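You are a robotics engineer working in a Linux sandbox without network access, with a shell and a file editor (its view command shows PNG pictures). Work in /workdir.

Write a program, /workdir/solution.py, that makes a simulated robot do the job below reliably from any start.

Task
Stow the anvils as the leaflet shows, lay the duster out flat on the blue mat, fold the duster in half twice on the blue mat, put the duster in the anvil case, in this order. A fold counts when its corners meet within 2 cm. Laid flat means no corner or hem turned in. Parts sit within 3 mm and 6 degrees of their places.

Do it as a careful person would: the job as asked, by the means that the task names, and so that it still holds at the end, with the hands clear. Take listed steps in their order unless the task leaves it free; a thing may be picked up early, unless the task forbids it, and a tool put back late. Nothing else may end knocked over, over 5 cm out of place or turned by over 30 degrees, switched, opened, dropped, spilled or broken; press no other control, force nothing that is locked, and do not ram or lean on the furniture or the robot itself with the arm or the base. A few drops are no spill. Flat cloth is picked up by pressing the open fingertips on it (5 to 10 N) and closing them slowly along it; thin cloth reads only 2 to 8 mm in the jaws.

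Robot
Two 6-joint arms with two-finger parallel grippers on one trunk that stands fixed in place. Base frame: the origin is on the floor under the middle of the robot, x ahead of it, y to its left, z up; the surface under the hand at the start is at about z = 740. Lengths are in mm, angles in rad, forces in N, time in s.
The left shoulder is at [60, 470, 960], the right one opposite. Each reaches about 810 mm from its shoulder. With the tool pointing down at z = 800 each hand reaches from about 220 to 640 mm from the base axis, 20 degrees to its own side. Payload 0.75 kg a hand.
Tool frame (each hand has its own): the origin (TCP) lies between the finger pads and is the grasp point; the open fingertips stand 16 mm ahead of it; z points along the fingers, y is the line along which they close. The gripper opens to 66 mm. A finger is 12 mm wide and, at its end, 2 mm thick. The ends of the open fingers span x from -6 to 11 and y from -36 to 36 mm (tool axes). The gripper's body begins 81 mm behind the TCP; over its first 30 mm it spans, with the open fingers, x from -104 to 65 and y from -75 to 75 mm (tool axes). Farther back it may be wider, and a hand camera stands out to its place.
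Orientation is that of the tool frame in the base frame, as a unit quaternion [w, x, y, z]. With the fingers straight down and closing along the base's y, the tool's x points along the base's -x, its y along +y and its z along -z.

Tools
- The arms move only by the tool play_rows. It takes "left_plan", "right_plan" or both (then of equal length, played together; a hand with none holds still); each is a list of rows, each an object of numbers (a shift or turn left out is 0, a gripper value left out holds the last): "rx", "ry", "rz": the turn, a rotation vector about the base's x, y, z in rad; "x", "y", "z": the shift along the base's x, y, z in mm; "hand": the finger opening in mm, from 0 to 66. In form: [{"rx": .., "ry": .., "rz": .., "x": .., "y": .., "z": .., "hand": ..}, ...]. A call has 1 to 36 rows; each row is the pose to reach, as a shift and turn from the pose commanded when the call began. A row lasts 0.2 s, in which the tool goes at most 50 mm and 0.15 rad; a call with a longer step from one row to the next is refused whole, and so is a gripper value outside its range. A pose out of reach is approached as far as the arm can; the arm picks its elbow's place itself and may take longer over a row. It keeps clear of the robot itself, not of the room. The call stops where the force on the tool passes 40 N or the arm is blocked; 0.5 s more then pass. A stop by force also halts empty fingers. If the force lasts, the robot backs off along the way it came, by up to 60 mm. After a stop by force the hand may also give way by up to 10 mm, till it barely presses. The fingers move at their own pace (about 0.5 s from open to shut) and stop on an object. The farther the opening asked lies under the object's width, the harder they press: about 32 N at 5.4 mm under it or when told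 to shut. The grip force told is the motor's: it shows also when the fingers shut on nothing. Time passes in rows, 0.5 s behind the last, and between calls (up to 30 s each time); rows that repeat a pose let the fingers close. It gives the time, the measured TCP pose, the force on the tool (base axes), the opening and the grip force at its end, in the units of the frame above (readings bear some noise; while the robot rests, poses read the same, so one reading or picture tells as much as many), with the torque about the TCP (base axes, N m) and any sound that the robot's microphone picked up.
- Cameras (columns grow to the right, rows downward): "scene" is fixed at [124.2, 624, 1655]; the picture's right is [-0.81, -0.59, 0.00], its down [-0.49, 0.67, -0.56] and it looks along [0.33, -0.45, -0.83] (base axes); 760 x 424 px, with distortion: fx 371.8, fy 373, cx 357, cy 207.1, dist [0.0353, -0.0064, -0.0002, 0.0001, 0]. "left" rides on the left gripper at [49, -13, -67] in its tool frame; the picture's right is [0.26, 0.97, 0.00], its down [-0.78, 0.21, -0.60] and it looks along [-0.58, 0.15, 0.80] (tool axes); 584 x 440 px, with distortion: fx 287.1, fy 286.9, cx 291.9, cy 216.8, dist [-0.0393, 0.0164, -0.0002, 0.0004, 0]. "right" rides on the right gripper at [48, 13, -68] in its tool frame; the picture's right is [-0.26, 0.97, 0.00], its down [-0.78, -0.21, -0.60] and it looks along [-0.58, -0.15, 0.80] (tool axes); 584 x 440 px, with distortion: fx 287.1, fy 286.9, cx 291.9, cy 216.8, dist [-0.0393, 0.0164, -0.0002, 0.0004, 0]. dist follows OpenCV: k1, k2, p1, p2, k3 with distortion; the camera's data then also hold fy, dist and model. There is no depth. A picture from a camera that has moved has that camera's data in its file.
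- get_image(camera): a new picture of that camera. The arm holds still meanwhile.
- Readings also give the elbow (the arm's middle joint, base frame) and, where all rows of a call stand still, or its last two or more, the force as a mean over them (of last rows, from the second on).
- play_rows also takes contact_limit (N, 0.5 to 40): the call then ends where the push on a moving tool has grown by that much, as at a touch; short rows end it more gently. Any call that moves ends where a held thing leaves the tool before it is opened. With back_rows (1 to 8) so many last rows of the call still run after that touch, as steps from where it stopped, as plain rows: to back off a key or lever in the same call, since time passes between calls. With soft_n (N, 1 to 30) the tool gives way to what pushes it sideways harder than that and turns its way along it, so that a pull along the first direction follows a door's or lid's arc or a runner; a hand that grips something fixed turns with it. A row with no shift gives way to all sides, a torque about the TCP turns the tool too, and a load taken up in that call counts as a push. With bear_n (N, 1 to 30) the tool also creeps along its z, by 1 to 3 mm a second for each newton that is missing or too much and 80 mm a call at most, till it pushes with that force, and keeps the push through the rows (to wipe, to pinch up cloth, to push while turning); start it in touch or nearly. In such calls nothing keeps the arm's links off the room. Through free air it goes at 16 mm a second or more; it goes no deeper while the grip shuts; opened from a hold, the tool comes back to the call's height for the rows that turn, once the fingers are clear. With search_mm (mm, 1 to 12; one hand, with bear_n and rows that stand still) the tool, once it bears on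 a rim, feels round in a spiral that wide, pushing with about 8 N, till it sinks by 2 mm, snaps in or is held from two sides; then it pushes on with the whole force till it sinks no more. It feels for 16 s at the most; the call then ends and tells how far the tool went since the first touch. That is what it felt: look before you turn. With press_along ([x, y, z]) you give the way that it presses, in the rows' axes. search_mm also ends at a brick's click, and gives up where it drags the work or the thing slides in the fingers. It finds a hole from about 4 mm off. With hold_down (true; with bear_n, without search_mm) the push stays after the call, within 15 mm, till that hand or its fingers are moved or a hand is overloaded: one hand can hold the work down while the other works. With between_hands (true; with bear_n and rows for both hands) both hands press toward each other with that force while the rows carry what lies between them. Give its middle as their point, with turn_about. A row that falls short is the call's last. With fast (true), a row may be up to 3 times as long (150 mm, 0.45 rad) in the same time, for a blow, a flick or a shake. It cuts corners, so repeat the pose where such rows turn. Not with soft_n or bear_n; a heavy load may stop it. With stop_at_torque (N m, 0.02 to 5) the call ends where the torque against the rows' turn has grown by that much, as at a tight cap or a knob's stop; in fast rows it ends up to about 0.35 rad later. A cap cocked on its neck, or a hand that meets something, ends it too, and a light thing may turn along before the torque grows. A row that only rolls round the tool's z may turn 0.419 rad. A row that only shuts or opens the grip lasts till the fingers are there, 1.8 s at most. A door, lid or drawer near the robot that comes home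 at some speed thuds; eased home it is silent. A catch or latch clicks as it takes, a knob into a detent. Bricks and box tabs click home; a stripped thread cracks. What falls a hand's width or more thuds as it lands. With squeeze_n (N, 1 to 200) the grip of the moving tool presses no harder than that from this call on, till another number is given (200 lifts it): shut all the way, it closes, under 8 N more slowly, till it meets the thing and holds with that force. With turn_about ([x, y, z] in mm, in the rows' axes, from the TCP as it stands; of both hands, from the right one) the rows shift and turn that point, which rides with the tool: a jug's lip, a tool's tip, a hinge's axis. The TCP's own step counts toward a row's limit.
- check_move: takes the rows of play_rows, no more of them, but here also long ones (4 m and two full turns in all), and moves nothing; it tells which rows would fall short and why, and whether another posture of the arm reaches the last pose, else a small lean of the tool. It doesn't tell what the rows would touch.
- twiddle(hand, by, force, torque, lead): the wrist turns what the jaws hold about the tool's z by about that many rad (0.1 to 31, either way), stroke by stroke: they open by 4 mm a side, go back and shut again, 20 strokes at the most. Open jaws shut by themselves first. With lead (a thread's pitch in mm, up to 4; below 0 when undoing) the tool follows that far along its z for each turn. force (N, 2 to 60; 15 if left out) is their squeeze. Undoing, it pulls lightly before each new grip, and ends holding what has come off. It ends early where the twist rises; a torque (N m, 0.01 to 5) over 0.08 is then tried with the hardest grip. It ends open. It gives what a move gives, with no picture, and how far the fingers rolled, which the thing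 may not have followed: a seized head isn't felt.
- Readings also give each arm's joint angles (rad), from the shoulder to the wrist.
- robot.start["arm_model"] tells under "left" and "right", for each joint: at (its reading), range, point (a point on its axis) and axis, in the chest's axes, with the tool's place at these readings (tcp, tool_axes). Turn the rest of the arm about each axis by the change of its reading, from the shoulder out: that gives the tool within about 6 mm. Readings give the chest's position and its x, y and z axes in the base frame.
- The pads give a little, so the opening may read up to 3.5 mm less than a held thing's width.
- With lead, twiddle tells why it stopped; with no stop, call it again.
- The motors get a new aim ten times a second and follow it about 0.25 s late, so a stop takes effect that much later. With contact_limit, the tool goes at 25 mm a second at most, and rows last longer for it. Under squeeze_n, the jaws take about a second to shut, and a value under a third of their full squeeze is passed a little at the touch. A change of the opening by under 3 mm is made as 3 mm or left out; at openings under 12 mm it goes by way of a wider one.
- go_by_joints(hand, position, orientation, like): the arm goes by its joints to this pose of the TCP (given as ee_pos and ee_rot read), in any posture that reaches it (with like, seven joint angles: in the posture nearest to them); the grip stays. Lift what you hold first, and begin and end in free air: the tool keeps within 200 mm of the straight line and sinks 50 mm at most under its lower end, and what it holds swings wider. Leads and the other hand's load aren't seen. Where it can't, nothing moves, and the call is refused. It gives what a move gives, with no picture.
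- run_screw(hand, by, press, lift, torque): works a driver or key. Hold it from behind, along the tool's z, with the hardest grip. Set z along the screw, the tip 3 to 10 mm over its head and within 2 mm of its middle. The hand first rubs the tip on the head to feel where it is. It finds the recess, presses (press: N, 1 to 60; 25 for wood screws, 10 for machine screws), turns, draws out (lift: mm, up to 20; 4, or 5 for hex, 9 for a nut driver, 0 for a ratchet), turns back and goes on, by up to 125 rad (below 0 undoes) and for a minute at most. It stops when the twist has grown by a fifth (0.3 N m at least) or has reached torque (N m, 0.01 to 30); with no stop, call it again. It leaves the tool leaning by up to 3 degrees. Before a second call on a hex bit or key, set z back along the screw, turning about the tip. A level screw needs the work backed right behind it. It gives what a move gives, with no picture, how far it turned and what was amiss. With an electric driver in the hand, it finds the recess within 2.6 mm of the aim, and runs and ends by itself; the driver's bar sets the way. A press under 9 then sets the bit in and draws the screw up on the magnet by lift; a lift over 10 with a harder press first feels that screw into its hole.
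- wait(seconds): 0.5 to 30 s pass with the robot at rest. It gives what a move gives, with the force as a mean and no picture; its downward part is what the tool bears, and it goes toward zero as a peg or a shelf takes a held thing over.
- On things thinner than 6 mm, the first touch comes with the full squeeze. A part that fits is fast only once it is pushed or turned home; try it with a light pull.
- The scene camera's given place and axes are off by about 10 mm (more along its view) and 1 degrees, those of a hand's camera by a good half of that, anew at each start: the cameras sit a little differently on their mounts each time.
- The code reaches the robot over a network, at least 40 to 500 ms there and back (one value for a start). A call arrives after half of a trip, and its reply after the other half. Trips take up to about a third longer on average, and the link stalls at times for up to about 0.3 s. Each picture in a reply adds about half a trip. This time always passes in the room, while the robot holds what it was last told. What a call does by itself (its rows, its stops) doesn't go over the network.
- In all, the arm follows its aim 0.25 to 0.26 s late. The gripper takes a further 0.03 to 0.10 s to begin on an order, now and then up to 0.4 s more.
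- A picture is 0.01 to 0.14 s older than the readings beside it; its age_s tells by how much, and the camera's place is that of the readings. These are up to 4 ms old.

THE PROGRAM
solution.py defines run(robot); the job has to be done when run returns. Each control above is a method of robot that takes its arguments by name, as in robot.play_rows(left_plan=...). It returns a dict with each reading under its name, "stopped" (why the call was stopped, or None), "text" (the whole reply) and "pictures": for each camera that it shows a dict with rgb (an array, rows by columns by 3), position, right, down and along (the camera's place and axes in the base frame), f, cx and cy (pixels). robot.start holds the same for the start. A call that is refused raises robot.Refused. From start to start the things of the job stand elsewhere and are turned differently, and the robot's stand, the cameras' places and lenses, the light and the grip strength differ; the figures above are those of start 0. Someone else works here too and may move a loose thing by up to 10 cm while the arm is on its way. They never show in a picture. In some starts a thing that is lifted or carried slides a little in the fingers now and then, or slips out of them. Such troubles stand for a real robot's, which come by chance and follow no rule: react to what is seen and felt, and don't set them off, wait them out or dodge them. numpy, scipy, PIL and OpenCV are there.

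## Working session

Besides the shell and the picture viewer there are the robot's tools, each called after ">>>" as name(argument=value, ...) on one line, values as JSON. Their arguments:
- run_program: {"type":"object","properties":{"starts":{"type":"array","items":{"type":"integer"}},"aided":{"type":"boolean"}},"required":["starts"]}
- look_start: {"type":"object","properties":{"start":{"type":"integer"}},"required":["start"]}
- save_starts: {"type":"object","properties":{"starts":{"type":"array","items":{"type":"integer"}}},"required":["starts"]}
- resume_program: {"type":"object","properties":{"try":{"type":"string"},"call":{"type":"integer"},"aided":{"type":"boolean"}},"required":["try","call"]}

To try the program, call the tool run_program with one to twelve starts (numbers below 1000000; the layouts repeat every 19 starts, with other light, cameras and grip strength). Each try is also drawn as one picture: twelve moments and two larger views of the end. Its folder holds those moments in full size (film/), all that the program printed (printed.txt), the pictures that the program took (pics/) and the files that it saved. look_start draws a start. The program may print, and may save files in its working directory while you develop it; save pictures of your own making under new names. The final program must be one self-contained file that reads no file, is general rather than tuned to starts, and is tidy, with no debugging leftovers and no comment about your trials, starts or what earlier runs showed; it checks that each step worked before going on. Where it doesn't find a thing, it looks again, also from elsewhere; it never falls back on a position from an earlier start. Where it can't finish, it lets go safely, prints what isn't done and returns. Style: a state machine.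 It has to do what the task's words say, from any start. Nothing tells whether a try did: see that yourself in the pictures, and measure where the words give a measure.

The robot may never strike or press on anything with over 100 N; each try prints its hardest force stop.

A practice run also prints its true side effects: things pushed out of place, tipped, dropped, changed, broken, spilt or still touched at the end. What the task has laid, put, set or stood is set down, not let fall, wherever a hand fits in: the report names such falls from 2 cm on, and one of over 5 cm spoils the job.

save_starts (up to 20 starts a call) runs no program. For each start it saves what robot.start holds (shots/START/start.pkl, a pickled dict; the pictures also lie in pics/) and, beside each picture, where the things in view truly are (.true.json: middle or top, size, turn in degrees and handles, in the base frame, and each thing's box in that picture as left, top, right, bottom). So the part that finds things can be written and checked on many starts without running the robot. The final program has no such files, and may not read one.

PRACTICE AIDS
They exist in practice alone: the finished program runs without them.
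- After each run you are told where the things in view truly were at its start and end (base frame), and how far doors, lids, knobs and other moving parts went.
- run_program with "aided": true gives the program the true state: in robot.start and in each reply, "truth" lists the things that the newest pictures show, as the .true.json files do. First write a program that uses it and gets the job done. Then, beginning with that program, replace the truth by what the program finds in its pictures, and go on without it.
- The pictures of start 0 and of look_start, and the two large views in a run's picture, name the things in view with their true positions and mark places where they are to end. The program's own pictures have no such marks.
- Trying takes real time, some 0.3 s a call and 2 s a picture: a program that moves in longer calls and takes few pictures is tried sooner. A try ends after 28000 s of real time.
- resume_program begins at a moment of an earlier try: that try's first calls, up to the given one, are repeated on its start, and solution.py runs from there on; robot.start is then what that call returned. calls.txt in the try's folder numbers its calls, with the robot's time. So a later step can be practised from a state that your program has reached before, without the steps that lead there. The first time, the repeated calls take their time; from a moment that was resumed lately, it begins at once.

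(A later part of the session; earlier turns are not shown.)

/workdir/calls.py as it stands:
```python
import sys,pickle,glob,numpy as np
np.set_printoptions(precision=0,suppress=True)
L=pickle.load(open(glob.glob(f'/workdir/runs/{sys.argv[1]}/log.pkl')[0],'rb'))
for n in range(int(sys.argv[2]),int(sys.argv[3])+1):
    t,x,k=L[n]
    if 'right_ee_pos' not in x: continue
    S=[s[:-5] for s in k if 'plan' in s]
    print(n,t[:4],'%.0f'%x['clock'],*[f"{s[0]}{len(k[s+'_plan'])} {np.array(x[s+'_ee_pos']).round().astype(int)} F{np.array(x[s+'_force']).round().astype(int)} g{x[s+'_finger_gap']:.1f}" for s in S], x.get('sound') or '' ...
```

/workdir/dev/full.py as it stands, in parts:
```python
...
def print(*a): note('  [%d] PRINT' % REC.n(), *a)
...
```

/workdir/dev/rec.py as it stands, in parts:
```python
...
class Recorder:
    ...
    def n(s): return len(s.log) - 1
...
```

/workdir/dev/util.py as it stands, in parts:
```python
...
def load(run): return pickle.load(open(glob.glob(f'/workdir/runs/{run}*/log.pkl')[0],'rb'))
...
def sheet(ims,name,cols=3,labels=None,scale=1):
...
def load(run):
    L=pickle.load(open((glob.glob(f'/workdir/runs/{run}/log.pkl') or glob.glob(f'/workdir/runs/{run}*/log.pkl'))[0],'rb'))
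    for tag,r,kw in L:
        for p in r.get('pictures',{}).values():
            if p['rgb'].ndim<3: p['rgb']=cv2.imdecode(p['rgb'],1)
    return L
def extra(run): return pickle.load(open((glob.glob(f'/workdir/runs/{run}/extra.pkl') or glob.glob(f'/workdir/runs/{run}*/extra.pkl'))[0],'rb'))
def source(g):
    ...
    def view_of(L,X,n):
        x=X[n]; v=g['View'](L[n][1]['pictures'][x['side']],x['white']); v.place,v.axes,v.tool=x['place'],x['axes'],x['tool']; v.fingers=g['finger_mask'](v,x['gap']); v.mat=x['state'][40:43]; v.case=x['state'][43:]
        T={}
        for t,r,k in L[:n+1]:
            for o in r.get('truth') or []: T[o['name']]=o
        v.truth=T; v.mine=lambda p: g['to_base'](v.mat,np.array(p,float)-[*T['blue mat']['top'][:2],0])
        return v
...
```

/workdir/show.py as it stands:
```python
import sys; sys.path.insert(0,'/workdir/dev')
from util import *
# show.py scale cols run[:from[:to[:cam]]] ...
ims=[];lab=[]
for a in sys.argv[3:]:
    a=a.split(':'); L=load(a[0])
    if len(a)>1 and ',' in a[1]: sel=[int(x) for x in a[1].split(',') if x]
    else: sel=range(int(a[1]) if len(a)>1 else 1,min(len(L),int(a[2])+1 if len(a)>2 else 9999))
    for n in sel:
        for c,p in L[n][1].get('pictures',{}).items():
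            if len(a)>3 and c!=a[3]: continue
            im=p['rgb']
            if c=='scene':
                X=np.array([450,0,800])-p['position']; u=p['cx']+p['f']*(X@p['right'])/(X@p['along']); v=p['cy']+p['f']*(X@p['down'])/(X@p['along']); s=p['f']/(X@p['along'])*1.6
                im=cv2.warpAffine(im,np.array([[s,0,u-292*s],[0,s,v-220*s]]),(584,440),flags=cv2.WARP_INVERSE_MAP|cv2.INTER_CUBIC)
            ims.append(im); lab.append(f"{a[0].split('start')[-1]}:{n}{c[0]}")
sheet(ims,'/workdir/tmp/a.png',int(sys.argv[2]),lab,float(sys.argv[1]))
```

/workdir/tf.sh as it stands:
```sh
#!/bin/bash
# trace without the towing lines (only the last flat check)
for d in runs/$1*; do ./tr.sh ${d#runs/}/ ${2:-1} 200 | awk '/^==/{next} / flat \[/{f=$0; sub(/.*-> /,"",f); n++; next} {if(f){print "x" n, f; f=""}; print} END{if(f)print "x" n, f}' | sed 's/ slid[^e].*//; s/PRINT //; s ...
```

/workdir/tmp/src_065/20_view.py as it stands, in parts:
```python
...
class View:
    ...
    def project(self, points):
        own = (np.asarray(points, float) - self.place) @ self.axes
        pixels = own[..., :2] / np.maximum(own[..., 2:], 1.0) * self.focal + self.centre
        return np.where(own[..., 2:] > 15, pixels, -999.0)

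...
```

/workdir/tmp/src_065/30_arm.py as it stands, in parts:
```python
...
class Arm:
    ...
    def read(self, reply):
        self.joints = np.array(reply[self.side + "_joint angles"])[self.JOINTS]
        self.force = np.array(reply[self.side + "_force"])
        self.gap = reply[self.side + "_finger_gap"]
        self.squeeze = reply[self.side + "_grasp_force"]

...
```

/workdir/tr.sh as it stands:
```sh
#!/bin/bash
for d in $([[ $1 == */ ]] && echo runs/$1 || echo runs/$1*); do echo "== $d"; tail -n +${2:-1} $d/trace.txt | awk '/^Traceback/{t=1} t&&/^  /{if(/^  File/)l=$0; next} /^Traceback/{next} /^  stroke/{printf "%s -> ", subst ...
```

```bash
cd /workdir && ./tf.sh 065 1 150 | grep -E "layout|pinched|hangs|stowed|second" | awk '/pinched|hangs/{if(p)next; p=1} /layout/{p=0} {print}'; python calls.py 066_start72 141 170 | cut -c1-110 | grep -i image
```

```text
layout 0
135 second 18.8 [537 52] -2 [3 -1 1] [15 9 3] [15 13 12] t25 MAX 23 
 pinched 7.1 [7 0] [28 10] [28 11]
158 stowed 19.8 [495 341] 0 [4 -2 2] [21 5 0] [20 1 7] t29 MAX 22 
layout 1
layout 2
141 second 18.2 [512 -6] 0 [2 -2 2] [1 -0 6] [-4 -2 12] t23 MAX 13 
 pinched 6.3 [2 2] [6 2] [7 2]
164 stowed 19.4 [480 296] -2 [2 -18 0] [1 -18 3] [-3 -26 5] t30 MAX 27 
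layout 3
122 second 18.4 [520 54] -2 [2 -1 1] [11 8 5] [3 5 13] t18 MAX 14 
 pinched 9.4 [6 -3] [23 6] [25 11]
 File "solution.py",line 2045,in check_stowed
layout 4
160 second 18.6 [509 -6] 2 [3 -2 2] [-2 -0 3] [-9 -3 15] t22 MAX 18 
 pinched 6.0 [6 1] [4 6] [5 7]
183 stowed 18.8 [496 265] -17 [-24 -132 0] [-30 -135 0] [-29 -138 11] t58 MAX 142 
209 stowed 19.2 [489 271] -12 [-52 -104 10] [-51 -117 9] [-44 -119 13] t47 MAX 128 
 File "solution.py",line 2045,in check_stowed
layout 5
147 second 18.9 [516 -90] 3 [-1 -1 1] [-8 -3 15] [-16 -15 15] t24 MAX 27 
 pinched 7.4 [-10 13] [-6 9] [-20 9]
 File "solution.py",line 2045,in check_stowed
layout 8
140 second 18.5 [527 -93] 4 [8 3 0] [-2 -2 3] [4 -1 14] t20 MAX 15 
layout 9
143 second 18.2 [516 -9] 2 [-1 1 2] [-0 7 3] [-4 3 14] t23 MAX 15 
 pinched 8.0 [7 2] [10 5] [18 14]
166 stowed 19.1 [493 293] -10 [5 -1 0] [8 3 3] [14 2 14] t30 MAX 20 
layout 10
122 second 18.1 [520 -11] -2 [-1 1 2] [7 5 3] [3 12 16] t25 MAX 20 
 pinched 7.0 [3 -2] [8 -1] [18 18]
145 stowed 19.0 [484 302] -7 [5 -1 1] [13 2 0] [21 7 12] t29 MAX 25 
layout 13
131 second 18.5 [521 -40] 6 [4 -1 2] [2 -3 3] [-6 -5 15] t26 MAX 17 
 pinched 3.1 [10 1] [10 3] [5 0]
 File "solution.py",line 2045,in check_stowed
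layout 14
141 second 19.1 [513 -86] 5 [2 -4 1] [-3 -12 4] [-11 -19 16] t25 MAX 27 
 pinched 9.5 [-0 3] [-8 -2] [-25 -12]
 File "solution.py",line 2045,in check_stowed
layout 17Traceback (most recent call last):
  File "/workdir/calls.py", line 5, in <module>
    t,x,k=L[n]
          ~^^^
IndexError: list index out of range
```

```bash
cd /workdir && cat dev/util.py | head -50; cat dev/ed.py; sed -n 1,130p src/20_view.py
```

```text
import pickle,cv2,numpy as np,glob,json,sys
def load(run): return pickle.load(open(glob.glob(f'/workdir/runs/{run}*/log.pkl')[0],'rb'))
def pics(log,cam=None):
    out=[]
    for tag,r,cmd in log:
        for c,p in r.get('pictures',{}).items():
            if cam in(None,c): out.append((tag,c,p,r))
    return out
def sheet(ims,name,cols=3,labels=None,scale=1):
    ims=[cv2.resize(np.ascontiguousarray(i),None,fx=scale,fy=scale,interpolation=cv2.INTER_CUBIC if scale>1 else cv2.INTER_AREA) for i in ims]
    h=max(i.shape[0] for i in ims); w=max(i.shape[1] for i in ims)
    rows=(len(ims)+cols-1)//cols
    S=np.zeros((rows*h,cols*w,3),np.uint8)
    for k,i in enumerate(ims):
        if i.ndim==2: i=np.dstack([i]*3)
        y,x=k//cols*h,k%cols*w
        S[y:y+i.shape[0],x:x+i.shape[1]]=i[:,:,::-1]
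        cv2.putText(S,str(labels[k] if labels else k),(x+5,y+18),0,0.55,(255,0,255),2)
    cv2.imwrite(name,S)
def load(run):
    L=pickle.load(open((glob.glob(f'/workdir/runs/{run}/log.pkl') or glob.glob(f'/workdir/runs/{run}*/log.pkl'))[0],'rb'))
    for tag,r,kw in L:
        for p in r.get('pictures',{}).values():
            if p['rgb'].ndim<3: p['rgb']=cv2.imdecode(p['rgb'],1)
    return L
def extra(run): return pickle.load(open((glob.glob(f'/workdir/runs/{run}/extra.pkl') or glob.glob(f'/workdir/runs/{run}*/extra.pkl'))[0],'rb'))
def source(g):
    exec(''.join(open(f).read() for f in sorted(glob.glob('/workdir/src/*.py'))),g)
    np.set_printoptions(precision=1,suppress=True,linewidth=200)
    def view_of(L,X,n):
        x=X[n]; v=g['View'](L[n][1]['pictures'][x['side']],x['white']); v.place,v.axes,v.tool=x['place'],x['axes'],x['tool']; v.fingers=g['finger_mask'](v,x['gap']); v.mat=x['state'][40:43]; v.case=x['state'][43:]
        T={}
        for t,r,k in L[:n+1]:
            for o in r.get('truth') or []: T[o['name']]=o
        v.truth=T; v.mine=lambda p: g['to_base'](v.mat,np.array(p,float)-[*T['blue mat']['top'][:2],0])
        return v
    g['view_of']=view_of

import os
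if os.path.exists('/workdir/tmp/a.png'): os.remove('/workdir/tmp/a.png')
def sub(f,*pairs):
    import glob; f=(glob.glob('/workdir/src/'+f+'*') or [f])[0]
    s=open(f).read()
    for a,b in zip(pairs[::2],pairs[1::2]):
        assert a in s,(f,a); s=s.replace(a,b)
    open(f,'w').write(s)
def put(f,name,text):
    """replace a method or function by name"""
    import glob,re; f=(glob.glob('/workdir/src/'+f+'*') or [f])[0]; s=open(f).read()
    m=re.search(r'^( *)def '+name+r'\(.*?\n(?=\n+ {0,%d}\S|\n*\Z)'%(len(re.search(r'^( *)def '+name+r'\(',s,re.M).group(1))),s,re.M|re.S)
    open(f,'w').write(s[:m.start()]+text.strip('\n')+'\n'*bool(text)+s[m.end()+(not text):])
# ---------------------------------------------------------------- pictures


def sample(image, pixels, mode=cv2.INTER_LINEAR):
    """An image's values at a two-dimensional array of pixels."""
    pixels = np.clip(pixels, -999, 2999).astype(np.float32)
    return cv2.remap(image, pixels[..., 0], pixels[..., 1], mode)


def weights(misses, spread):
    """Least-squares weights that fade for outliers and allow for neighbours that err alike."""
    return 0.25 / spread**2 / (1 + (misses / (1.8 * spread)) ** 2) ** 2


class Edges:
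    """Points on a model's edges, with the colour classes on their left and right."""

    def __init__(self):
        self.points = np.zeros((0, 3))
        self.ways = np.zeros((0, 3))
        self.inner = np.zeros(0, np.uint8)
        self.outer = np.zeros(0, np.uint8)

    def add(self, points, ways, inner, outer):
        self.points = np.vstack([self.points, points])
        self.ways = np.vstack([self.ways, np.broadcast_to(ways, points.shape)])
        self.inner = np.r_[self.inner, np.full(len(points), inner, np.uint8)]
        self.outer = np.r_[self.outer, np.full(len(points), outer, np.uint8)]

    def add_line(self, start, end, inner, outer, step=8.0, margin=4.0):
        start, end = np.asarray(start, float), np.asarray(end, float)
        way = unit(end - start)
        count = int(length(end - start) / step)
        self.add(np.linspace(start + way * margin, end - way * margin, count), way, inner, outer)


class View:
    """An undistorted picture, its colours taken relative to the bench top's, and its camera."""

    def __init__(self, picture, white=None):
        self.focal = np.array([picture["f"], picture.get("fy", picture["f"])])
        self.centre = np.array([picture["cx"], picture["cy"]])
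        self.size = np.array(picture["rgb"].shape[1::-1])
        lens = np.vstack([np.c_[np.diag(self.focal), self.centre], [0, 0, 1]])
        maps = cv2.initUndistortRectifyMap(
            lens, np.array(picture.get("dist", np.zeros(5))), None, lens, self.size, cv2.CV_32FC1
        )
        rgb = cv2.remap(picture["rgb"], *maps, cv2.INTER_LINEAR, borderMode=cv2.BORDER_REPLICATE)
        self.place = np.array(picture["position"], float)
        self.axes = turn(turn_of(np.c_[picture["right"], picture["down"], picture["along"]]))
        self.pixels = np.dstack(np.meshgrid(*map(np.arange, self.size))).astype(float)
        self.fingers = np.zeros(rgb.shape[:2], bool)
        self.tool = None
        self.grains = {}

        sharp = rgb.astype(np.float32) + 4
        soft = cv2.GaussianBlur(sharp, (0, 0), 1.0)
        self.white = self.bench_colour(soft) if white is None else white
        self.colour = sharp / self.white
        soft /= self.white
        red = np.log(soft[..., 0] / soft[..., 1])
        blue = np.log(soft[..., 2] / soft[..., 1])
        self.light = light = soft.max(axis=2)
        self.classes = np.zeros(light.shape, np.uint8)
        for bit, mask in (
            (PALE, (abs(red) < 0.1) & (abs(blue) < 0.16) & (light > 0.45)),
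            (BLUE, (red < -0.2) & (blue > 0.26) & (light > 0.35)),
            (WOOD, (red > 0.14) & (blue < -0.12) & (blue > -2.2 * red) & (light > 0.15)),
            (FELT, (red < -0.11) & (blue < 0.15) & (blue > -0.25) & (light > 0.15) & (light < 0.8)),
            (YELLOW, (blue < -0.3) & (blue < -2.4 * red) & (red > -0.1) & (light > 0.35)),
            (DARK, light < 0.36),
            (LIT, light >= 0.36),
        ):
            self.classes[mask] |= bit

    def bench_colour(self, rgb):
        """The colour of the palest large surface where the bench is."""
        ground = self.ground(self.pixels, BENCH)
        near = (length(ground - at_height(self.place, BENCH)) < 450) & (ground[..., 0] < 700)
        colours = rgb[near] if near.sum() > 5000 else rgb.reshape(-1, 3)
        paleness = colours.min(axis=1)
        return np.median(colours[paleness > 0.8 * np.percentile(paleness, 97)], axis=0)

    def has(self, bits):
        return (self.classes & bits) > 0

    @cached_property
    def scenery(self):
        """The pixels of the fingers and of straight edges too long to be an anvil's."""
        mask = self.fingers.astype(np.uint8)
        for channel in (0, 2):
            grey = np.uint8(np.clip(200 * np.sqrt(self.colour[..., channel]), 0, 255))
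            lines = cv2.createLineSegmentDetector().detect(grey)[0]
            for ends in np.reshape([] if lines is None else lines, (-1, 2, 2)):
                if length(np.subtract(*self.ground(ends, WALL_TOP))) > 36:
                    cv2.line(mask, *ends.round().astype(int).tolist(), 1, 5)
        return mask > 0

    def grain(self, step):
        """Each pixel's edge strength (0 to 1) at its doubled heading, for a search in such steps."""
        blur = 0.75 * 2 ** (min(max(round(2 * np.log2(step)), 0), 5) / 2.5)
        if blur not in self.grains:
            image = cv2.GaussianBlur(np.sqrt(self.colour), (0, 0), blur)
            down, across = np.gradient(image * np.float32(blur), axis=(0, 1))
            power = (down**2 + across**2).sum(axis=2)
            peak = ndimage.maximum_filter(power, 1 + 2 * round(2 * blur))
            grain = np.dstack([(down**2 - across**2).sum(axis=2), -2 * (down * across).sum(axis=2)])
            shading = ndimage.grey_opening(power, 3 + 2 * round(2 * blur))
            floor = 0.008**2 + 3 * np.median(power) + 6 * shading
            grain *= (~self.scenery / np.sqrt((power + floor) * (peak + floor)))[..., None]
            self.grains[blur] = grain.astype(np.float32)
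        return self.grains[blur]

    def project(self, points):
        own = (np.asarray(points, float) - self.place) @ self.axes
        pixels = own[..., :2] / np.maximum(own[..., 2:], 1.0) * self.focal + self.centre
        return np.where(own[..., 2:] > 15, pixels, -999.0)

    def ground(self, pixels, z):
        """Where the rays through pixels meet the level z."""
        flat = (np.asarray(pixels, float) - self.centre) / self.focal
        rays = flat @ self.axes[:, :2].T + self.axes[:, 2]
        return self.place + rays * (z - self.place[2]) / np.minimum(rays[..., 2:], -1e-3)

    def shows(self, pixels, margin=4):
        """Which pixels lie in the picture and off the fingers."""
        inside = ((pixels > margin) & (pixels < self.size - 1 - margin)).all(axis=-1)
        column, row = np.moveaxis(np.clip(pixels, 0, self.size - 1).round().astype(int), -1, 0)
        return inside & ~self.fingers[row, column]
```

```bash
cd /workdir && cat > tmp/f.py <<'E'
import sys; sys.path.insert(0,'dev')
from util import *
ims=[];lab=[]
for r in ['066_start72','066_start74','065_start42','065_start41']:
    L=load(r); n=[i for i in range(1,len(L)) if 'left' in L[i][1].get('pictures',{}) and 'scene' in L[i-1][1].get('pictures',{})][-3:]
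    for i in n[:3]: ims.append(L[i][1]['pictures']['left']['rgb']); lab.append(r[-2:]+':%d'%i)
sheet(ims,'tmp/a.png',3,lab,0.8)
E
python tmp/f.py
```

```text
(no output)
```

View /workdir/tmp/a.png

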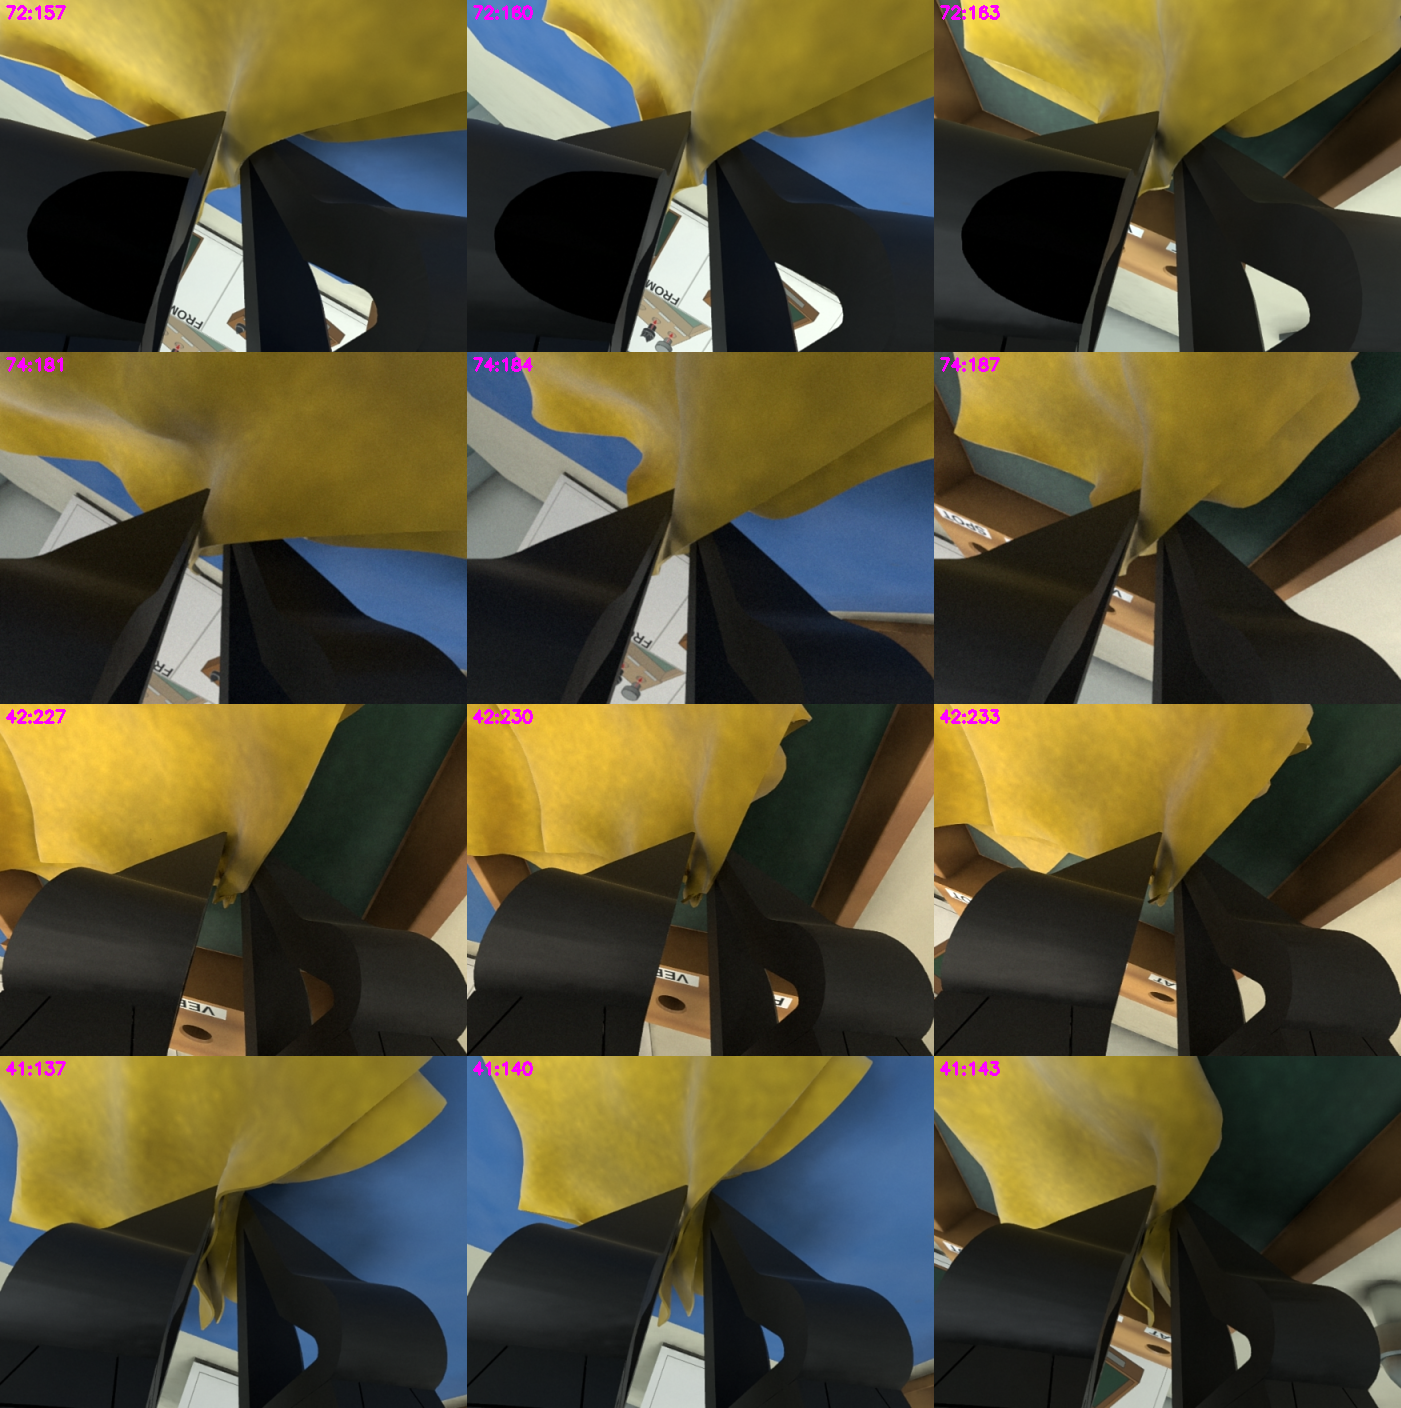

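```bash
cd /workdir && for s in 40 41 42 43 52; do ./tf.sh 065_start$s 1 150 | grep -E "layout|pinched|hangs"; done; python show.py 0.7 3 065_start41:137,140,143,145,146,147:0:left; python calls.py 065_start41 124 146 | cut -c1-150; ls runs/065_start41 runs/065_start41/film
```

```text
layout 2
 pinched 6.3 [2 2] [6 2] [7 2]
 hangs 6.3 [-3 -1] [-0 -4] [6 1]
 hangs 6.3 [-7 -10] [-3 -14] [-1 -14]
layout 3
 pinched 9.4 [6 -3] [23 6] [25 11]
 pinched 9.0 [8 -3] [25 6] [25 19]
 pinched 9.0 [6 -4] [19 -1] [18 9]
layout 4
 pinched 6.0 [6 1] [4 6] [5 7]
 pinched 6.0 [-6 -2] [-10 -0] [-3 6]
 pinched 6.0 [-27 -133] [-36 -136] [-30 -133]
 pinched 3.5 [-38 -99] [-42 -106] [-20 -102]
 hangs 3.2 [-31 -102] [-34 -108] [-13 -104]
 pinched 3.2 [-61 -96] [-63 -101] [-47 -104]
 pinched 8.2 [-61 -88] [-61 -89] [-60 -82]
 pinched 7.2 [-61 -90] [-61 -90] [-60 -84]
 pinched 7.2 [-76 -89] [-77 -89] [-76 -84]
layout 5
 pinched 7.4 [-10 13] [-6 9] [-20 9]
 pinched 5.9 [-29 23] [-27 16] [-39 15]
 pinched 6.3 [-37 -141] [-35 -141] [-60 -164]
layout 14
 pinched 9.5 [-0 3] [-8 -2] [-25 -12]
 pinched 8.7 [-3 -5] [-27 -10] [-36 -18]
 pinched 8.6 [9 -4] [-13 -132] [-22 -177]
125 play 228 l8 [534 106 820] F[2 0 4] g49.9 
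127 play 231 l8 [533 107 762] F[ 3 -2  3] g49.9 
128 play 232 l1 [532 107 761] F[ 5 -4  8] g50.3 
129 play 233 l1 [534 106 761] F[-16  14   7] g46.4 
130 play 234 l2 [534 100 761] F[-15  13  10] g36.3 
131 play 235 l2 [535  93 762] F[ 15 -10   1] g30.8 
132 play 237 l2 [535  96 761] F[11 -6  4] g22.2 
133 play 238 l2 [537  91 761] F[3 0 2] g13.3 
134 play 239 l2 [539  84 761] F[-5  6  8] g9.4 
135 wait 240 
138 play 242 l4 [532  90 779] F[ 16 -12  -6] g9.0 
141 play 250 l34 [492 437 776] F[2 0 3] g9.0 
144 play 252 l4 [492 452 778] F[10  0 -6] g37.8 
145 play 254 l7 [493 451 869] F[ 0  0 -7] g37.8 
146 play 256 l7 [418 402 947] F[ 1  0 -6] g65.9 
runs/065_start41:
calls.txt
extra.pkl
film
film.png
log.pkl
pics
printed.txt
solution.py
trace.txt

runs/065_start41/film:
00_0s.png
01_17s.png
02_43s.png
03_62s.png
04_84s.png
05_101s.png
06_126s.png
07_148s.png
08_179s.png
09_206s.png
10_240s.png
11_259s.png
```

```bash
cd /workdir && cat > tmp/f.py <<'E'
import sys; sys.path.insert(0,'dev')
from util import *
ims=[];lab=[]
for r,a in [('065_start42',160),('065_start40',141),('066_start60',119)]:
    L=load(r); n=[i for i in range(a,len(L)) if 'left' in L[i][1].get('pictures',{}) and 'scene' in L[i-1][1].get('pictures',{})]
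    for i in n[:3]: ims.append(L[i][1]['pictures']['left']['rgb']); lab.append(r[-2:]+':%d'%i)
    print(r,[(round(L[i][1]['left_finger_gap'],1),round(L[i][1]['left_grasp_force'])) for i in range(a,n[2]) if L[i][0]=='wait'])
sheet(ims,'tmp/a.png',3,lab,0.7)
E
python tmp/f.py; python calls.py 065_start42 166 176 | cut -c1-150;python calls.py 065_start40 147 157 | cut -c1-150; python calls.py 066_start72 146 156 | cut -c1-150
```

```text
065_start42 [(6.0, 23)]
065_start40 [(6.3, 16)]
066_start60 [(6.8, 15)]
166 play 322 l1 [510  52 762] F[-4  4  7] g50.0 
167 play 324 l1 [512  48 762] F[-5  8  7] g46.2 
168 play 325 l2 [512  43 762] F[-12  12   7] g36.0 
169 play 326 l2 [512  39 762] F[ 10 -11   0] g28.5 
170 play 327 l2 [513  37 762] F[  9 -10   1] g21.2 
171 play 328 l2 [514  35 762] F[ 6 -5  1] g13.2 
172 play 329 l2 [517  29 762] F[-12  15   8] g6.0 
173 wait 330 
176 play 332 l4 [510  34 780] F[ 11 -12  -7] g6.0 
147 play 313 l1 [519  42 766] F[ 7 -9  8] g49.7 
148 play 314 l1 [520  41 766] F[-15  15   8] g46.5 
149 play 316 l2 [521  34 766] F[ 4 -2 10] g36.4 
150 play 318 l2 [521  33 766] F[  9 -10   2] g28.7 
151 play 319 l2 [523  21 774] F[ 14 -15  -6] g19.6 
152 play 320 l2 [524  22 774] F[-2  3  0] g11.2 
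153 play 322 l2 [524  18 778] F[-12  12   3] g6.3 
154 wait 323 
157 play 326 l4 [525  24 801] F[ 12 -13  -6] g6.3 
146 play 278 l7 [530  36 766] F[-9 10  4] g49.8 
147 play 278 l1 [531  36 766] F[-1  0  5] g50.0 
148 play 279 l1 [531  35 765] F[ 3 -5 10] g50.3 
149 play 280 l1 [531  35 765] F[-10  12  14] g47.1 
150 play 282 l2 [532  31 765] F[ 4 -6  4] g37.2 
151 play 282 l2 [533  26 765] F[ 1 -1 11] g29.9 
152 play 284 l2 [534  24 766] F[-1  2  0] g20.4 
153 play 285 l2 [532  15 765] F[-2  3  1] g11.6 
154 play 287 l2 [532  11 768] F[-7 10  5] g7.7 
155 wait 288 
```

View /workdir/tmp/a.png

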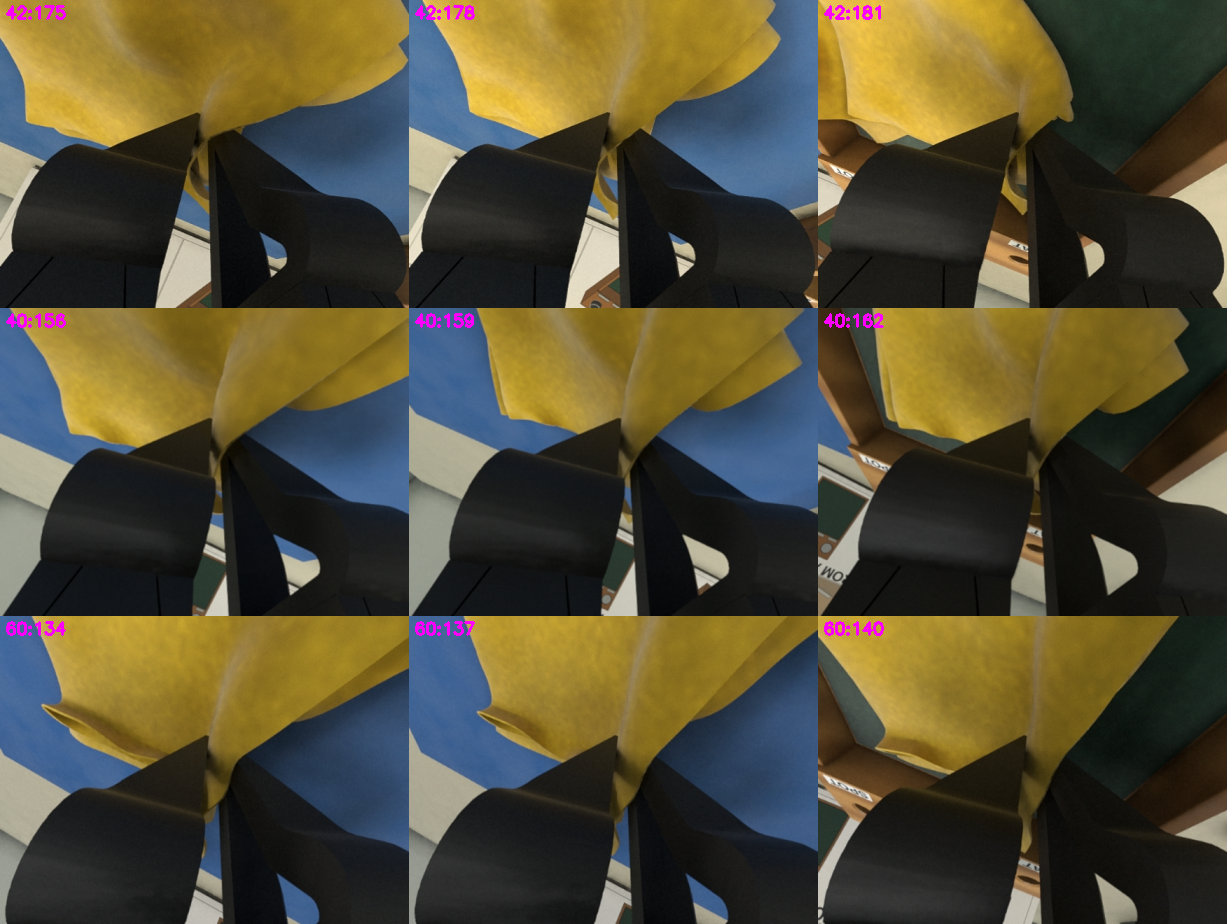

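```bash
cd /workdir && cat > tmp/f.py <<'E'
import sys; sys.path.insert(0,'dev')
from util import *
source(globals())
ims=[];lab=[]
for r in sys.argv[1:]:
    L=load(r); X=extra(r)
    for k in X:
        if isinstance(k,str) and k.startswith(('truth:check_second','truth:check_stowed')):
            n0=int(k.split('@')[1]); n=min(i for i in X if isinstance(i,int) and i>n0); v=view_of(L,X,n); T=X[k][1]*(1,-1,1)
            im=np.uint8(np.clip(v.colour*v.white,0,255)); p=v.project(T); c=v.project(T.mean(0)-(45,45,0))
            s=0.6; M=np.array([[s,0,c[0]-175*s],[0,s,c[1]-175*s]]); s=0.85; M=np.array([[s,0,c[0]-175*s],[0,s,c[1]-175*s]])
            im=cv2.warpAffine(im,M,(350,350),flags=cv2.WARP_INVERSE_MAP|cv2.INTER_CUBIC)
            for q,col in zip(p,[(0,255,0),(0,255,255),(0,0,255),(255,0,0)]): cv2.circle(im,tuple(((q-M[:,2])/s).round().astype(int).tolist()),2,col,-1)
            ims.append(im[::-1,::-1]); lab.append(r[-2:]+k[12:15])
sheet(ims,'tmp/a.png',4,lab,1)
E
python tmp/f.py 066_start60 066_start72 066_start74 065_start48; cp tmp/f.py dev/corner.py
```

```text
(no output)
```

View /workdir/tmp/a.png

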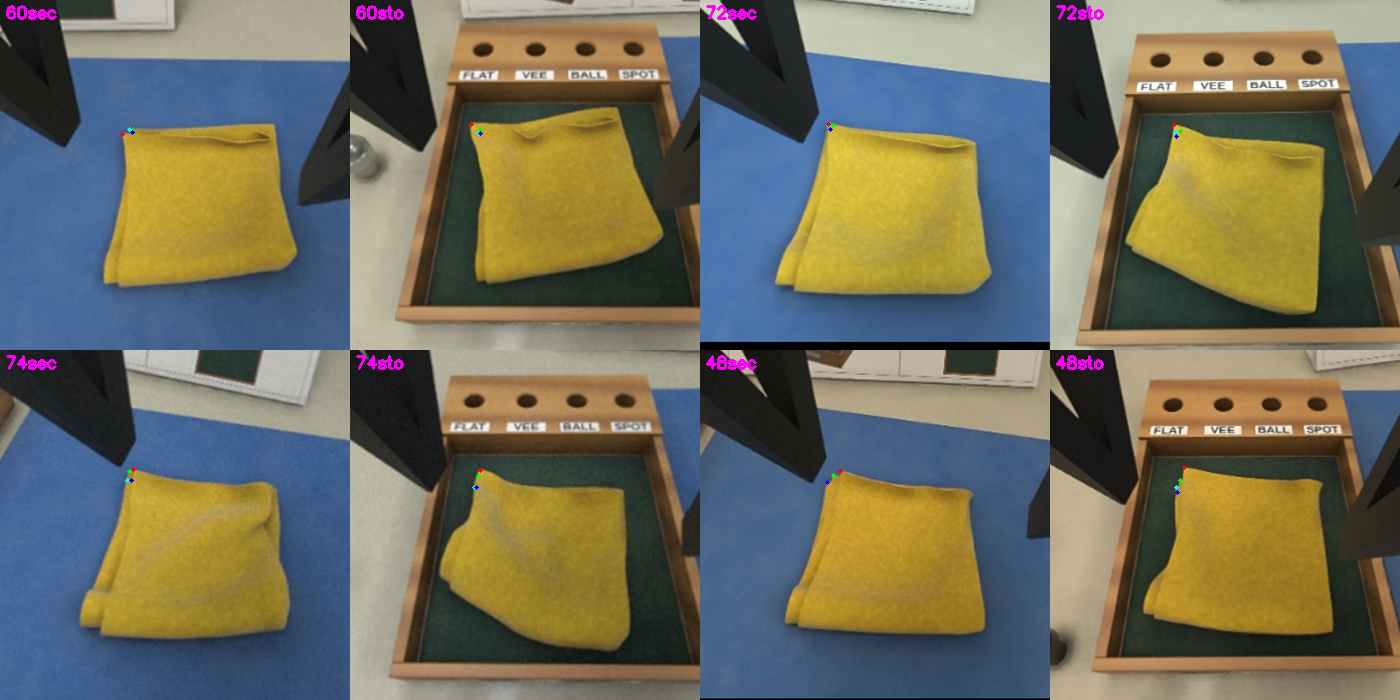

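```bash
cd /workdir && ./tf.sh 066 1 150 | grep -E "layout|freed|second|first" | cut -c1-90
```

```text
layout 0 corner=1
119 first 38.4 D-A [3 3] C-B [0 -5] 
 freed CDA-B [-2 -4 1] [-3 1 18] [-21 -6 19] MAX 29
155 second 18.5 [529 57] 3 [-2 -4 1] [5 0 12] [-1 -9 14] t28 MAX 17 
layout 1 corner=1
127 first 38.1 D-A [9 5] C-B [3 1] 
 freed CDA-B [1 -1 2] [-0 6 4] [-27 -0 18] MAX 32
162 second 18.4 [520 -7] 2 [1 -1 2] [-1 5 3] [-9 -0 16] t24 MAX 18 
layout 2 corner=1
96 first 38.1 D-A [4 4] C-B [2 -3] 
 freed CDA-B [-2 -6 1] [-4 3 20] [-15 2 22] MAX 27
131 second 18.3 [517 -2] 0 [-2 -6 1] [3 1 15] [0 3 15] t23 MAX 17 
layout 3
83 first 38.6 D-A [4 3] C-B [3 -3] 
 freed CDA-B [2 -3 1] [-9 2 16] [-32 -5 15] MAX 37
119 second 18.7 [513 57] 1 [2 -3 2] [-5 2 11] [-12 -6 14] t22 MAX 19 
layout 5 corner=1
94 first 38.4 D-A [4 6] C-B [2 -3] 
 freed CDA-B [2 -2 1] [2 9 11] [-19 15 18] MAX 32
126 second 18.9 [521 -95] -0 [2 -3 2] [4 5 6] [-0 12 15] t28 MAX 20 
layout 9
layout 10 corner=1
101 first 38.6 D-A [3 4] C-B [2 -3] 
 freed CDA-B [-1 -3 1] [3 -3 5] [-16 -2 19] MAX 25
136 second 18.2 [518 -7] 0 [-1 -3 1] [3 -3 4] [-3 -2 15] t22 MAX 15 
layout 13 corner=1
122 first 41.2 D-A [16 -26] C-B [14 -3] 
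 freed CDA-B [13 -3 0] [-13 -21 8] [-5 3 8] MAX 33
158 second 20.7 [516 -31] 1 [14 -3 0] [-11 -22 5] [-2 5 7] t21 MAX 32 
layout 14
83 first 38.4 D-A [2 8] C-B [1 -3] 
 freed CDA-B [0 -3 2] [9 13 9] [-4 10 18] MAX 21
117 second 19.3 [523 -95] -1 [0 -3 2] [10 11 6] [8 8 13] t25 MAX 18 
layout 15
108 first 38.2 D-A [5 3] C-B [3 -2] 
 freed CDA-B [3 -2 2] [-2 2 10] [-22 -2 19] MAX 30
141 second 18.2 [518 -9] 0 [3 -2 2] [0 3 6] [-5 -1 14] t22 MAX 15 
layout 16 corner=1
layout 17
129 first 38.4 D-A [6 1] C-B [1 -3] 
 freed CDA-B [-0 -3 2] [3 -3 9] [-16 1 19] MAX 25
164 second 18.2 [527 -4] 0 [-1 -3 1] [4 -2 8] [2 2 14] t28 MAX 14 
```

```bash
cd /workdir && ./tr.sh 066_start70/ 1 120 | head -20; python calls.py 066_start70 104 126 | cut -c1-160; python show.py 0.6 4 066_start70:106:127
```

```text
== runs/066_start70/
layout 13 corner=1
9 flat [395 332] 63.3 [538 -390] -20 t1 
r [-133 133] 100@70 -> 19 flat [401 367] 76.4 [518 -347] -37 t0 
r [-122 36] 60@150 -> 30 flat [402 395] 77.1 [470 -329] -37 t0 
r [-121 122] 20@138 -> 42 flat [404 394] 77.1 [464 -314] -34 t1 
r [0 122] 50@64 -> 54 flat [401 392] 76.5 [491 -281] -32 t1 
r [-73 122] 50@66 -> 65 flat [400 393] 76.5 [501 -232] -34 t0 
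l [-121 122] 160@117 -> 76 flat [400 397] 76.7 [452 -95] -27 t0 
r [121 -73] 70@-21 -> 88 flat [395 394] 75.6 [498 -132] -18 t7 
l [-122 121] 110@163 -> 98 flat [396 394] 76.0 [439 -67] 0 t0 
122 first_fold 41.2 D-A [16 -26] C-B [14 -3] 
 flip 3.8/10 2.0/10 DA-R [-1 -30 11] [-56 74 -11] CB-R [48 -21] [35 -18]
 freed CDA-B [13 -3 0] [-13 -21 8] [-5 3 8] MAX 33
158 second_fold 20.7 [516 -31] 1 [14 -3 0] [-11 -22 5] [-2 5 7] t21 MAX 32 
 pinched 3.1 [6 3] [-22 9] [-3 12]
 pinched 2.6 [11 2] [-17 3] [3 11]
 hangs 2.6 [-85 -15] [-110 -18] [-104 -4]
 pinched 2.9 [82 -181] [58 -189] [68 -177]
 [191] PRINT Stopped: the duster has come unfolded Not done: putting the duster in the case.
104 play 217 r6 [ 280   35 1071] F[ 2  3 -3] g65.9 
106 play 221 r13 [ 323 -299 1045] F[7 5 4] g35.9 
107 play 225 l17 [317 -68 817] F[-4 10  3] g36.0 
108 play 229 r15 [559 -71 821] F[-12 -12   2] g35.9 
110 play 232 r8 [558 -70 763] F[-4 -5  3] g35.9 l8 [316 -64 760] F[-5 16  7] g35.8 
111 play 233 r1 [558 -70 762] F[1 0 6] g36.0 l1 [316 -65 760] F[-6 15  7] g35.8 
112 play 234 r1 [558 -70 762] F[ 6  6 10] g36.0 l1 [316 -65 759] F[-4 13  9] g35.8 
113 play 240 r2 [559 -71 762] F[ 0 -1  8] g2.3 l2 [317 -68 760] F[-4 10  7] g8.8 
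114 play 243 r7 [558 -68 804] F[ 8  7 -6] g2.3 l7 [317 -65 797] F[ 1 -2 -6] g1.7 
115 play 246 r15 [559  61 899] F[-10 -13   1] g2.2 l15 [322  76 903] F[  4 -12  -2] g1.7 
116 wait 248 
120 play 254 r20 [565 -96 770] F[15 14 -5] g2.2 l20 [324 -88 767] F[ 3 -7  1] g1.6 
121 play 256 r1 [566 -97 771] F[15 14 -6] g40.2 l1 [324 -88 766] F[-1  3  0] g39.6 
122 play 258 r6 [566 -96 836] F[ 2  4 -5] g40.2 l6 [322 -91 831] F[  4 -13  -4] g39.6 
123 play 262 r14 [ 322 -298 1046] F[6 5 2] g66.0 
124 play 265 l11 [ 327   -9 1071] F[ 4 -8 -1] g65.7 
126 play 268 l6 [ 275   28 1072] F[  5 -11   2] g65.7 
```

View /workdir/tmp/a.png

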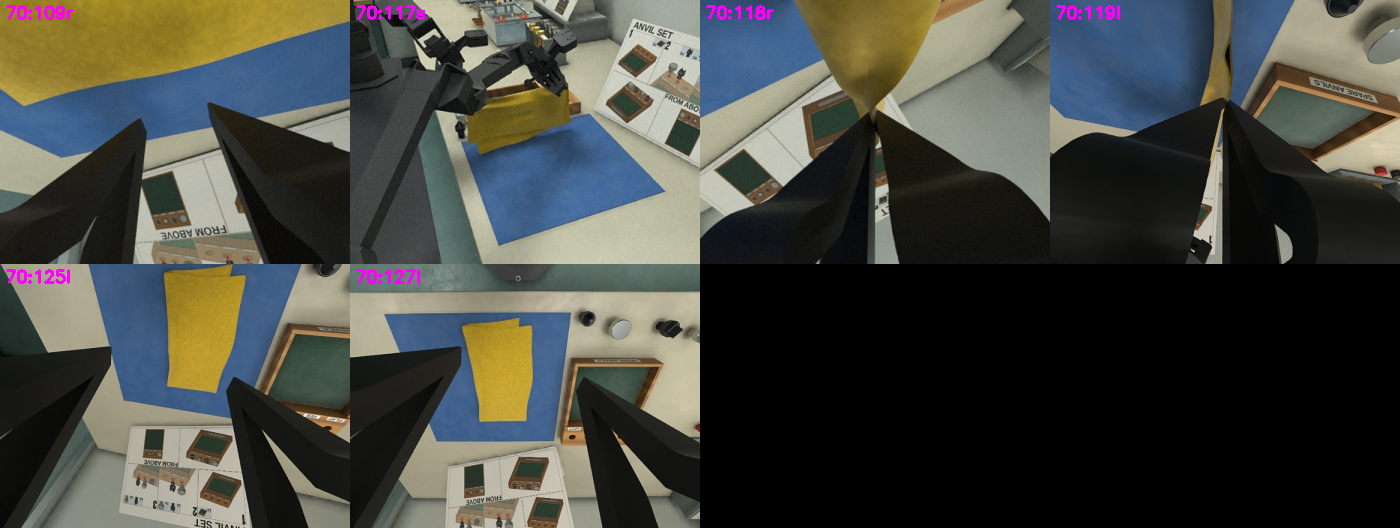

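```bash
cd /workdir && cat > tmp/f.py <<'E'
import sys,re,glob,pickle,numpy as np
rows=[]
for d in sorted(glob.glob('runs/05[4-9]_*')+glob.glob('runs/06*')):
    try: t=open(d+'/trace.txt').read()
    except: continue
    m=re.search(r'^(\d+) first_fold .*?(\d\d\.\d) .*?D-A \[(.*?)\] C-B \[(.*?)\]',t,re.M)
    if not m or int(m.group(1))<30: continue
    L=pickle.load(open(d+'/log.pkl','rb')); n=int(m.group(1))
    for i in range(n,n-16,-1):
        k=L[i][2]
        if 'left_plan' in k and 'right_plan' in k and k['left_plan'][-1].get('hand')==0: break
    r=L[i][1]; b=L[i-1][1]
    e=np.array((m.group(3)+' '+m.group(4)).split(),float)
    rows.append((abs(e).max(),d[5:],e.astype(int).tolist(),'gap %.1f %.1f'%(r['left_finger_gap'],r['right_finger_gap']),'sq %.0f'%r['left_grasp_force'],'dt %.1f'%(r['clock']-b['clock']),'Fz %.0f %.0f'%(b['left_force'][2],b['right_force'][2])))
print(len(rows),np.percentile([r[0] for r in rows],[50,75,90,95]))
for r in sorted(rows)[::-1][:8]: print(*r)
print()
for r in rows:
    if float(r[4][3:])<13.5 or max(map(float,r[3].split()[1:]))>3.5: print(*r)
E
python tmp/f.py
```

```text
72 [ 9.  13.  21.9 26. ]
49.0 055_start29 [-18, -4, -14, -49] gap 2.8 2.6 sq 7 dt 5.8 Fz 10 9
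33.0 055_start18 [-15, -9, -13, -33] gap 5.6 2.3 sq 13 dt 5.8 Fz 11 13
30.0 054_start26 [-16, -2, -14, -30] gap 2.2 6.2 sq 23 dt 1.9 Fz 8 9
26.0 066_start70 [16, -26, 14, -3] gap 8.8 2.3 sq 7 dt 6.0 Fz 9 10
26.0 054_start32 [-26, 12, -24, -12] gap 2.2 0.0 sq 21 dt 5.9 Fz 9 8
25.0 054_start10 [0, 16, 0, 25] gap 2.8 1.0 sq 6 dt 5.9 Fz 8 8
22.0 055_start10 [-13, -10, -11, -22] gap 6.2 0.0 sq 6 dt 5.8 Fz 8 11
22.0 054_start35 [-14, 22, -15, -1] gap 0.0 4.3 sq 26 dt 1.3 Fz 10 8

25.0 054_start10 [0, 16, 0, 25] gap 2.8 1.0 sq 6 dt 5.9 Fz 8 8
9.0 054_start13 [-5, -9, -4, -6] gap 3.1 0.0 sq 6 dt 6.0 Fz 11 10
8.0 054_start2 [-3, -8, -2, -7] gap 3.5 36.0 sq 3 dt 1.6 Fz 8 0
13.0 054_start22 [-13, 4, -12, -6] gap 2.3 2.1 sq 11 dt 5.8 Fz 8 8
30.0 054_start26 [-16, -2, -14, -30] gap 2.2 6.2 sq 23 dt 1.9 Fz 8 9
11.0 054_start29 [-11, 4, -10, -3] gap 2.3 2.0 sq 13 dt 5.9 Fz 8 9
20.0 054_start3 [-20, 18, -19, 2] gap 0.0 2.1 sq 2 dt 5.9 Fz 11 11
22.0 054_start35 [-14, 22, -15, -1] gap 0.0 4.3 sq 26 dt 1.3 Fz 10 8
15.0 054_start41 [-12, 15, -12, 0] gap 8.2 7.4 sq 3 dt 5.8 Fz 12 8
13.0 054_start7 [-8, -9, -7, -13] gap 3.4 2.0 sq 3 dt 5.9 Fz 9 9
17.0 055_start0 [-13, -7, -10, -17] gap 4.3 7.0 sq 5 dt 5.8 Fz 10 8
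22.0 055_start10 [-13, -10, -11, -22] gap 6.2 0.0 sq 6 dt 5.8 Fz 8 11
10.0 055_start12 [4, -10, 5, -1] gap 4.7 29.7 sq 3 dt 1.5 Fz 9 1
9.0 055_start16 [-9, -3, -8, -5] gap 3.2 7.0 sq 6 dt 5.8 Fz 8 9
33.0 055_start18 [-15, -9, -13, -33] gap 5.6 2.3 sq 13 dt 5.8 Fz 11 13
9.0 055_start22 [-9, -7, -7, -5] gap 3.1 3.1 sq 2 dt 5.7 Fz 9 9
49.0 055_start29 [-18, -4, -14, -49] gap 2.8 2.6 sq 7 dt 5.8 Fz 10 9
9.0 055_start3 [-5, -9, -1, -2] gap 1.0 2.8 sq 3 dt 5.9 Fz 12 10
7.0 055_start41 [-7, -6, -6, -6] gap 0.0 4.7 sq 20 dt 5.8 Fz 8 11
19.0 056_start10 [-9, -5, -8, -19] gap 2.5 0.0 sq 8 dt 5.9 Fz 8 9
10.0 056_start12 [-6, -5, -4, -10] gap 3.1 3.5 sq 3 dt 6.1 Fz 11 8
9.0 056_start60 [-3, -9, -2, 1] gap 2.5 3.0 sq 9 dt 5.8 Fz 8 9
9.0 056_start67 [-4, -9, -2, -3] gap 2.5 2.5 sq 10 dt 5.8 Fz 10 11
7.0 057_start11 [-4, -7, -1, 0] gap 2.6 2.2 sq 4 dt 5.8 Fz 8 9
14.0 057_start14 [-7, -7, -5, -14] gap 4.2 2.1 sq 6 dt 5.8 Fz 10 10
15.0 057_start17 [-9, -9, -6, -15] gap 2.3 3.5 sq 13 dt 6.0 Fz 8 8
8.0 057_start2 [-5, -7, -5, -8] gap 2.3 3.8 sq 17 dt 6.2 Fz 9 8
7.0 057_start8 [-3, -7, -3, -4] gap 4.4 2.8 sq 6 dt 6.0 Fz 10 10
9.0 060_start22 [-5, -9, -4, -2] gap 3.6 2.5 sq 3 dt 5.7 Fz 9 9
10.0 060_start25 [-3, -8, -3, -10] gap 6.7 2.1 sq 17 dt 5.8 Fz 9 8
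7.0 060_start29 [-5, -7, -4, -7] gap 6.0 2.3 sq 6 dt 5.9 Fz 8 10
11.0 060_start32 [-3, -11, -1, -4] gap 2.6 36.0 sq 11 dt 1.2 Fz 11 5
12.0 060_start36 [-6, -10, -6, -12] gap 4.8 2.0 sq 6 dt 5.8 Fz 11 9
5.0 065_start40 [4, 5, 2, -4] gap 2.8 2.4 sq 4 dt 6.1 Fz 8 9
10.0 065_start43 [-1, 10, -2, -3] gap 3.0 2.2 sq 5 dt 5.8 Fz 9 10
6.0 065_start46 [6, 2, 5, -4] gap 2.7 2.4 sq 7 dt 6.1 Fz 8 8
5.0 065_start51 [4, 2, 2, -5] gap 8.2 2.4 sq 2 dt 6.0 Fz 9 8
10.0 065_start52 [3, 10, 0, -4] gap 3.0 34.6 sq 6 dt 1.1 Fz 7 10
4.0 066_start60 [4, 3, 3, -3] gap 2.8 5.4 sq 4 dt 5.8 Fz 11 8
6.0 066_start62 [4, 6, 2, -3] gap 7.0 2.4 sq 3 dt 5.8 Fz 9 9
4.0 066_start67 [3, 4, 2, -3] gap 3.2 2.2 sq 6 dt 5.8 Fz 10 10
26.0 066_start70 [16, -26, 14, -3] gap 8.8 2.3 sq 7 dt 6.0 Fz 9 10
8.0 066_start71 [2, 8, 1, -3] gap 2.9 2.2 sq 8 dt 6.1 Fz 10 8
6.0 066_start74 [6, 1, 1, -3] gap 3.4 2.4 sq 12 dt 5.9 Fz 10 10
```

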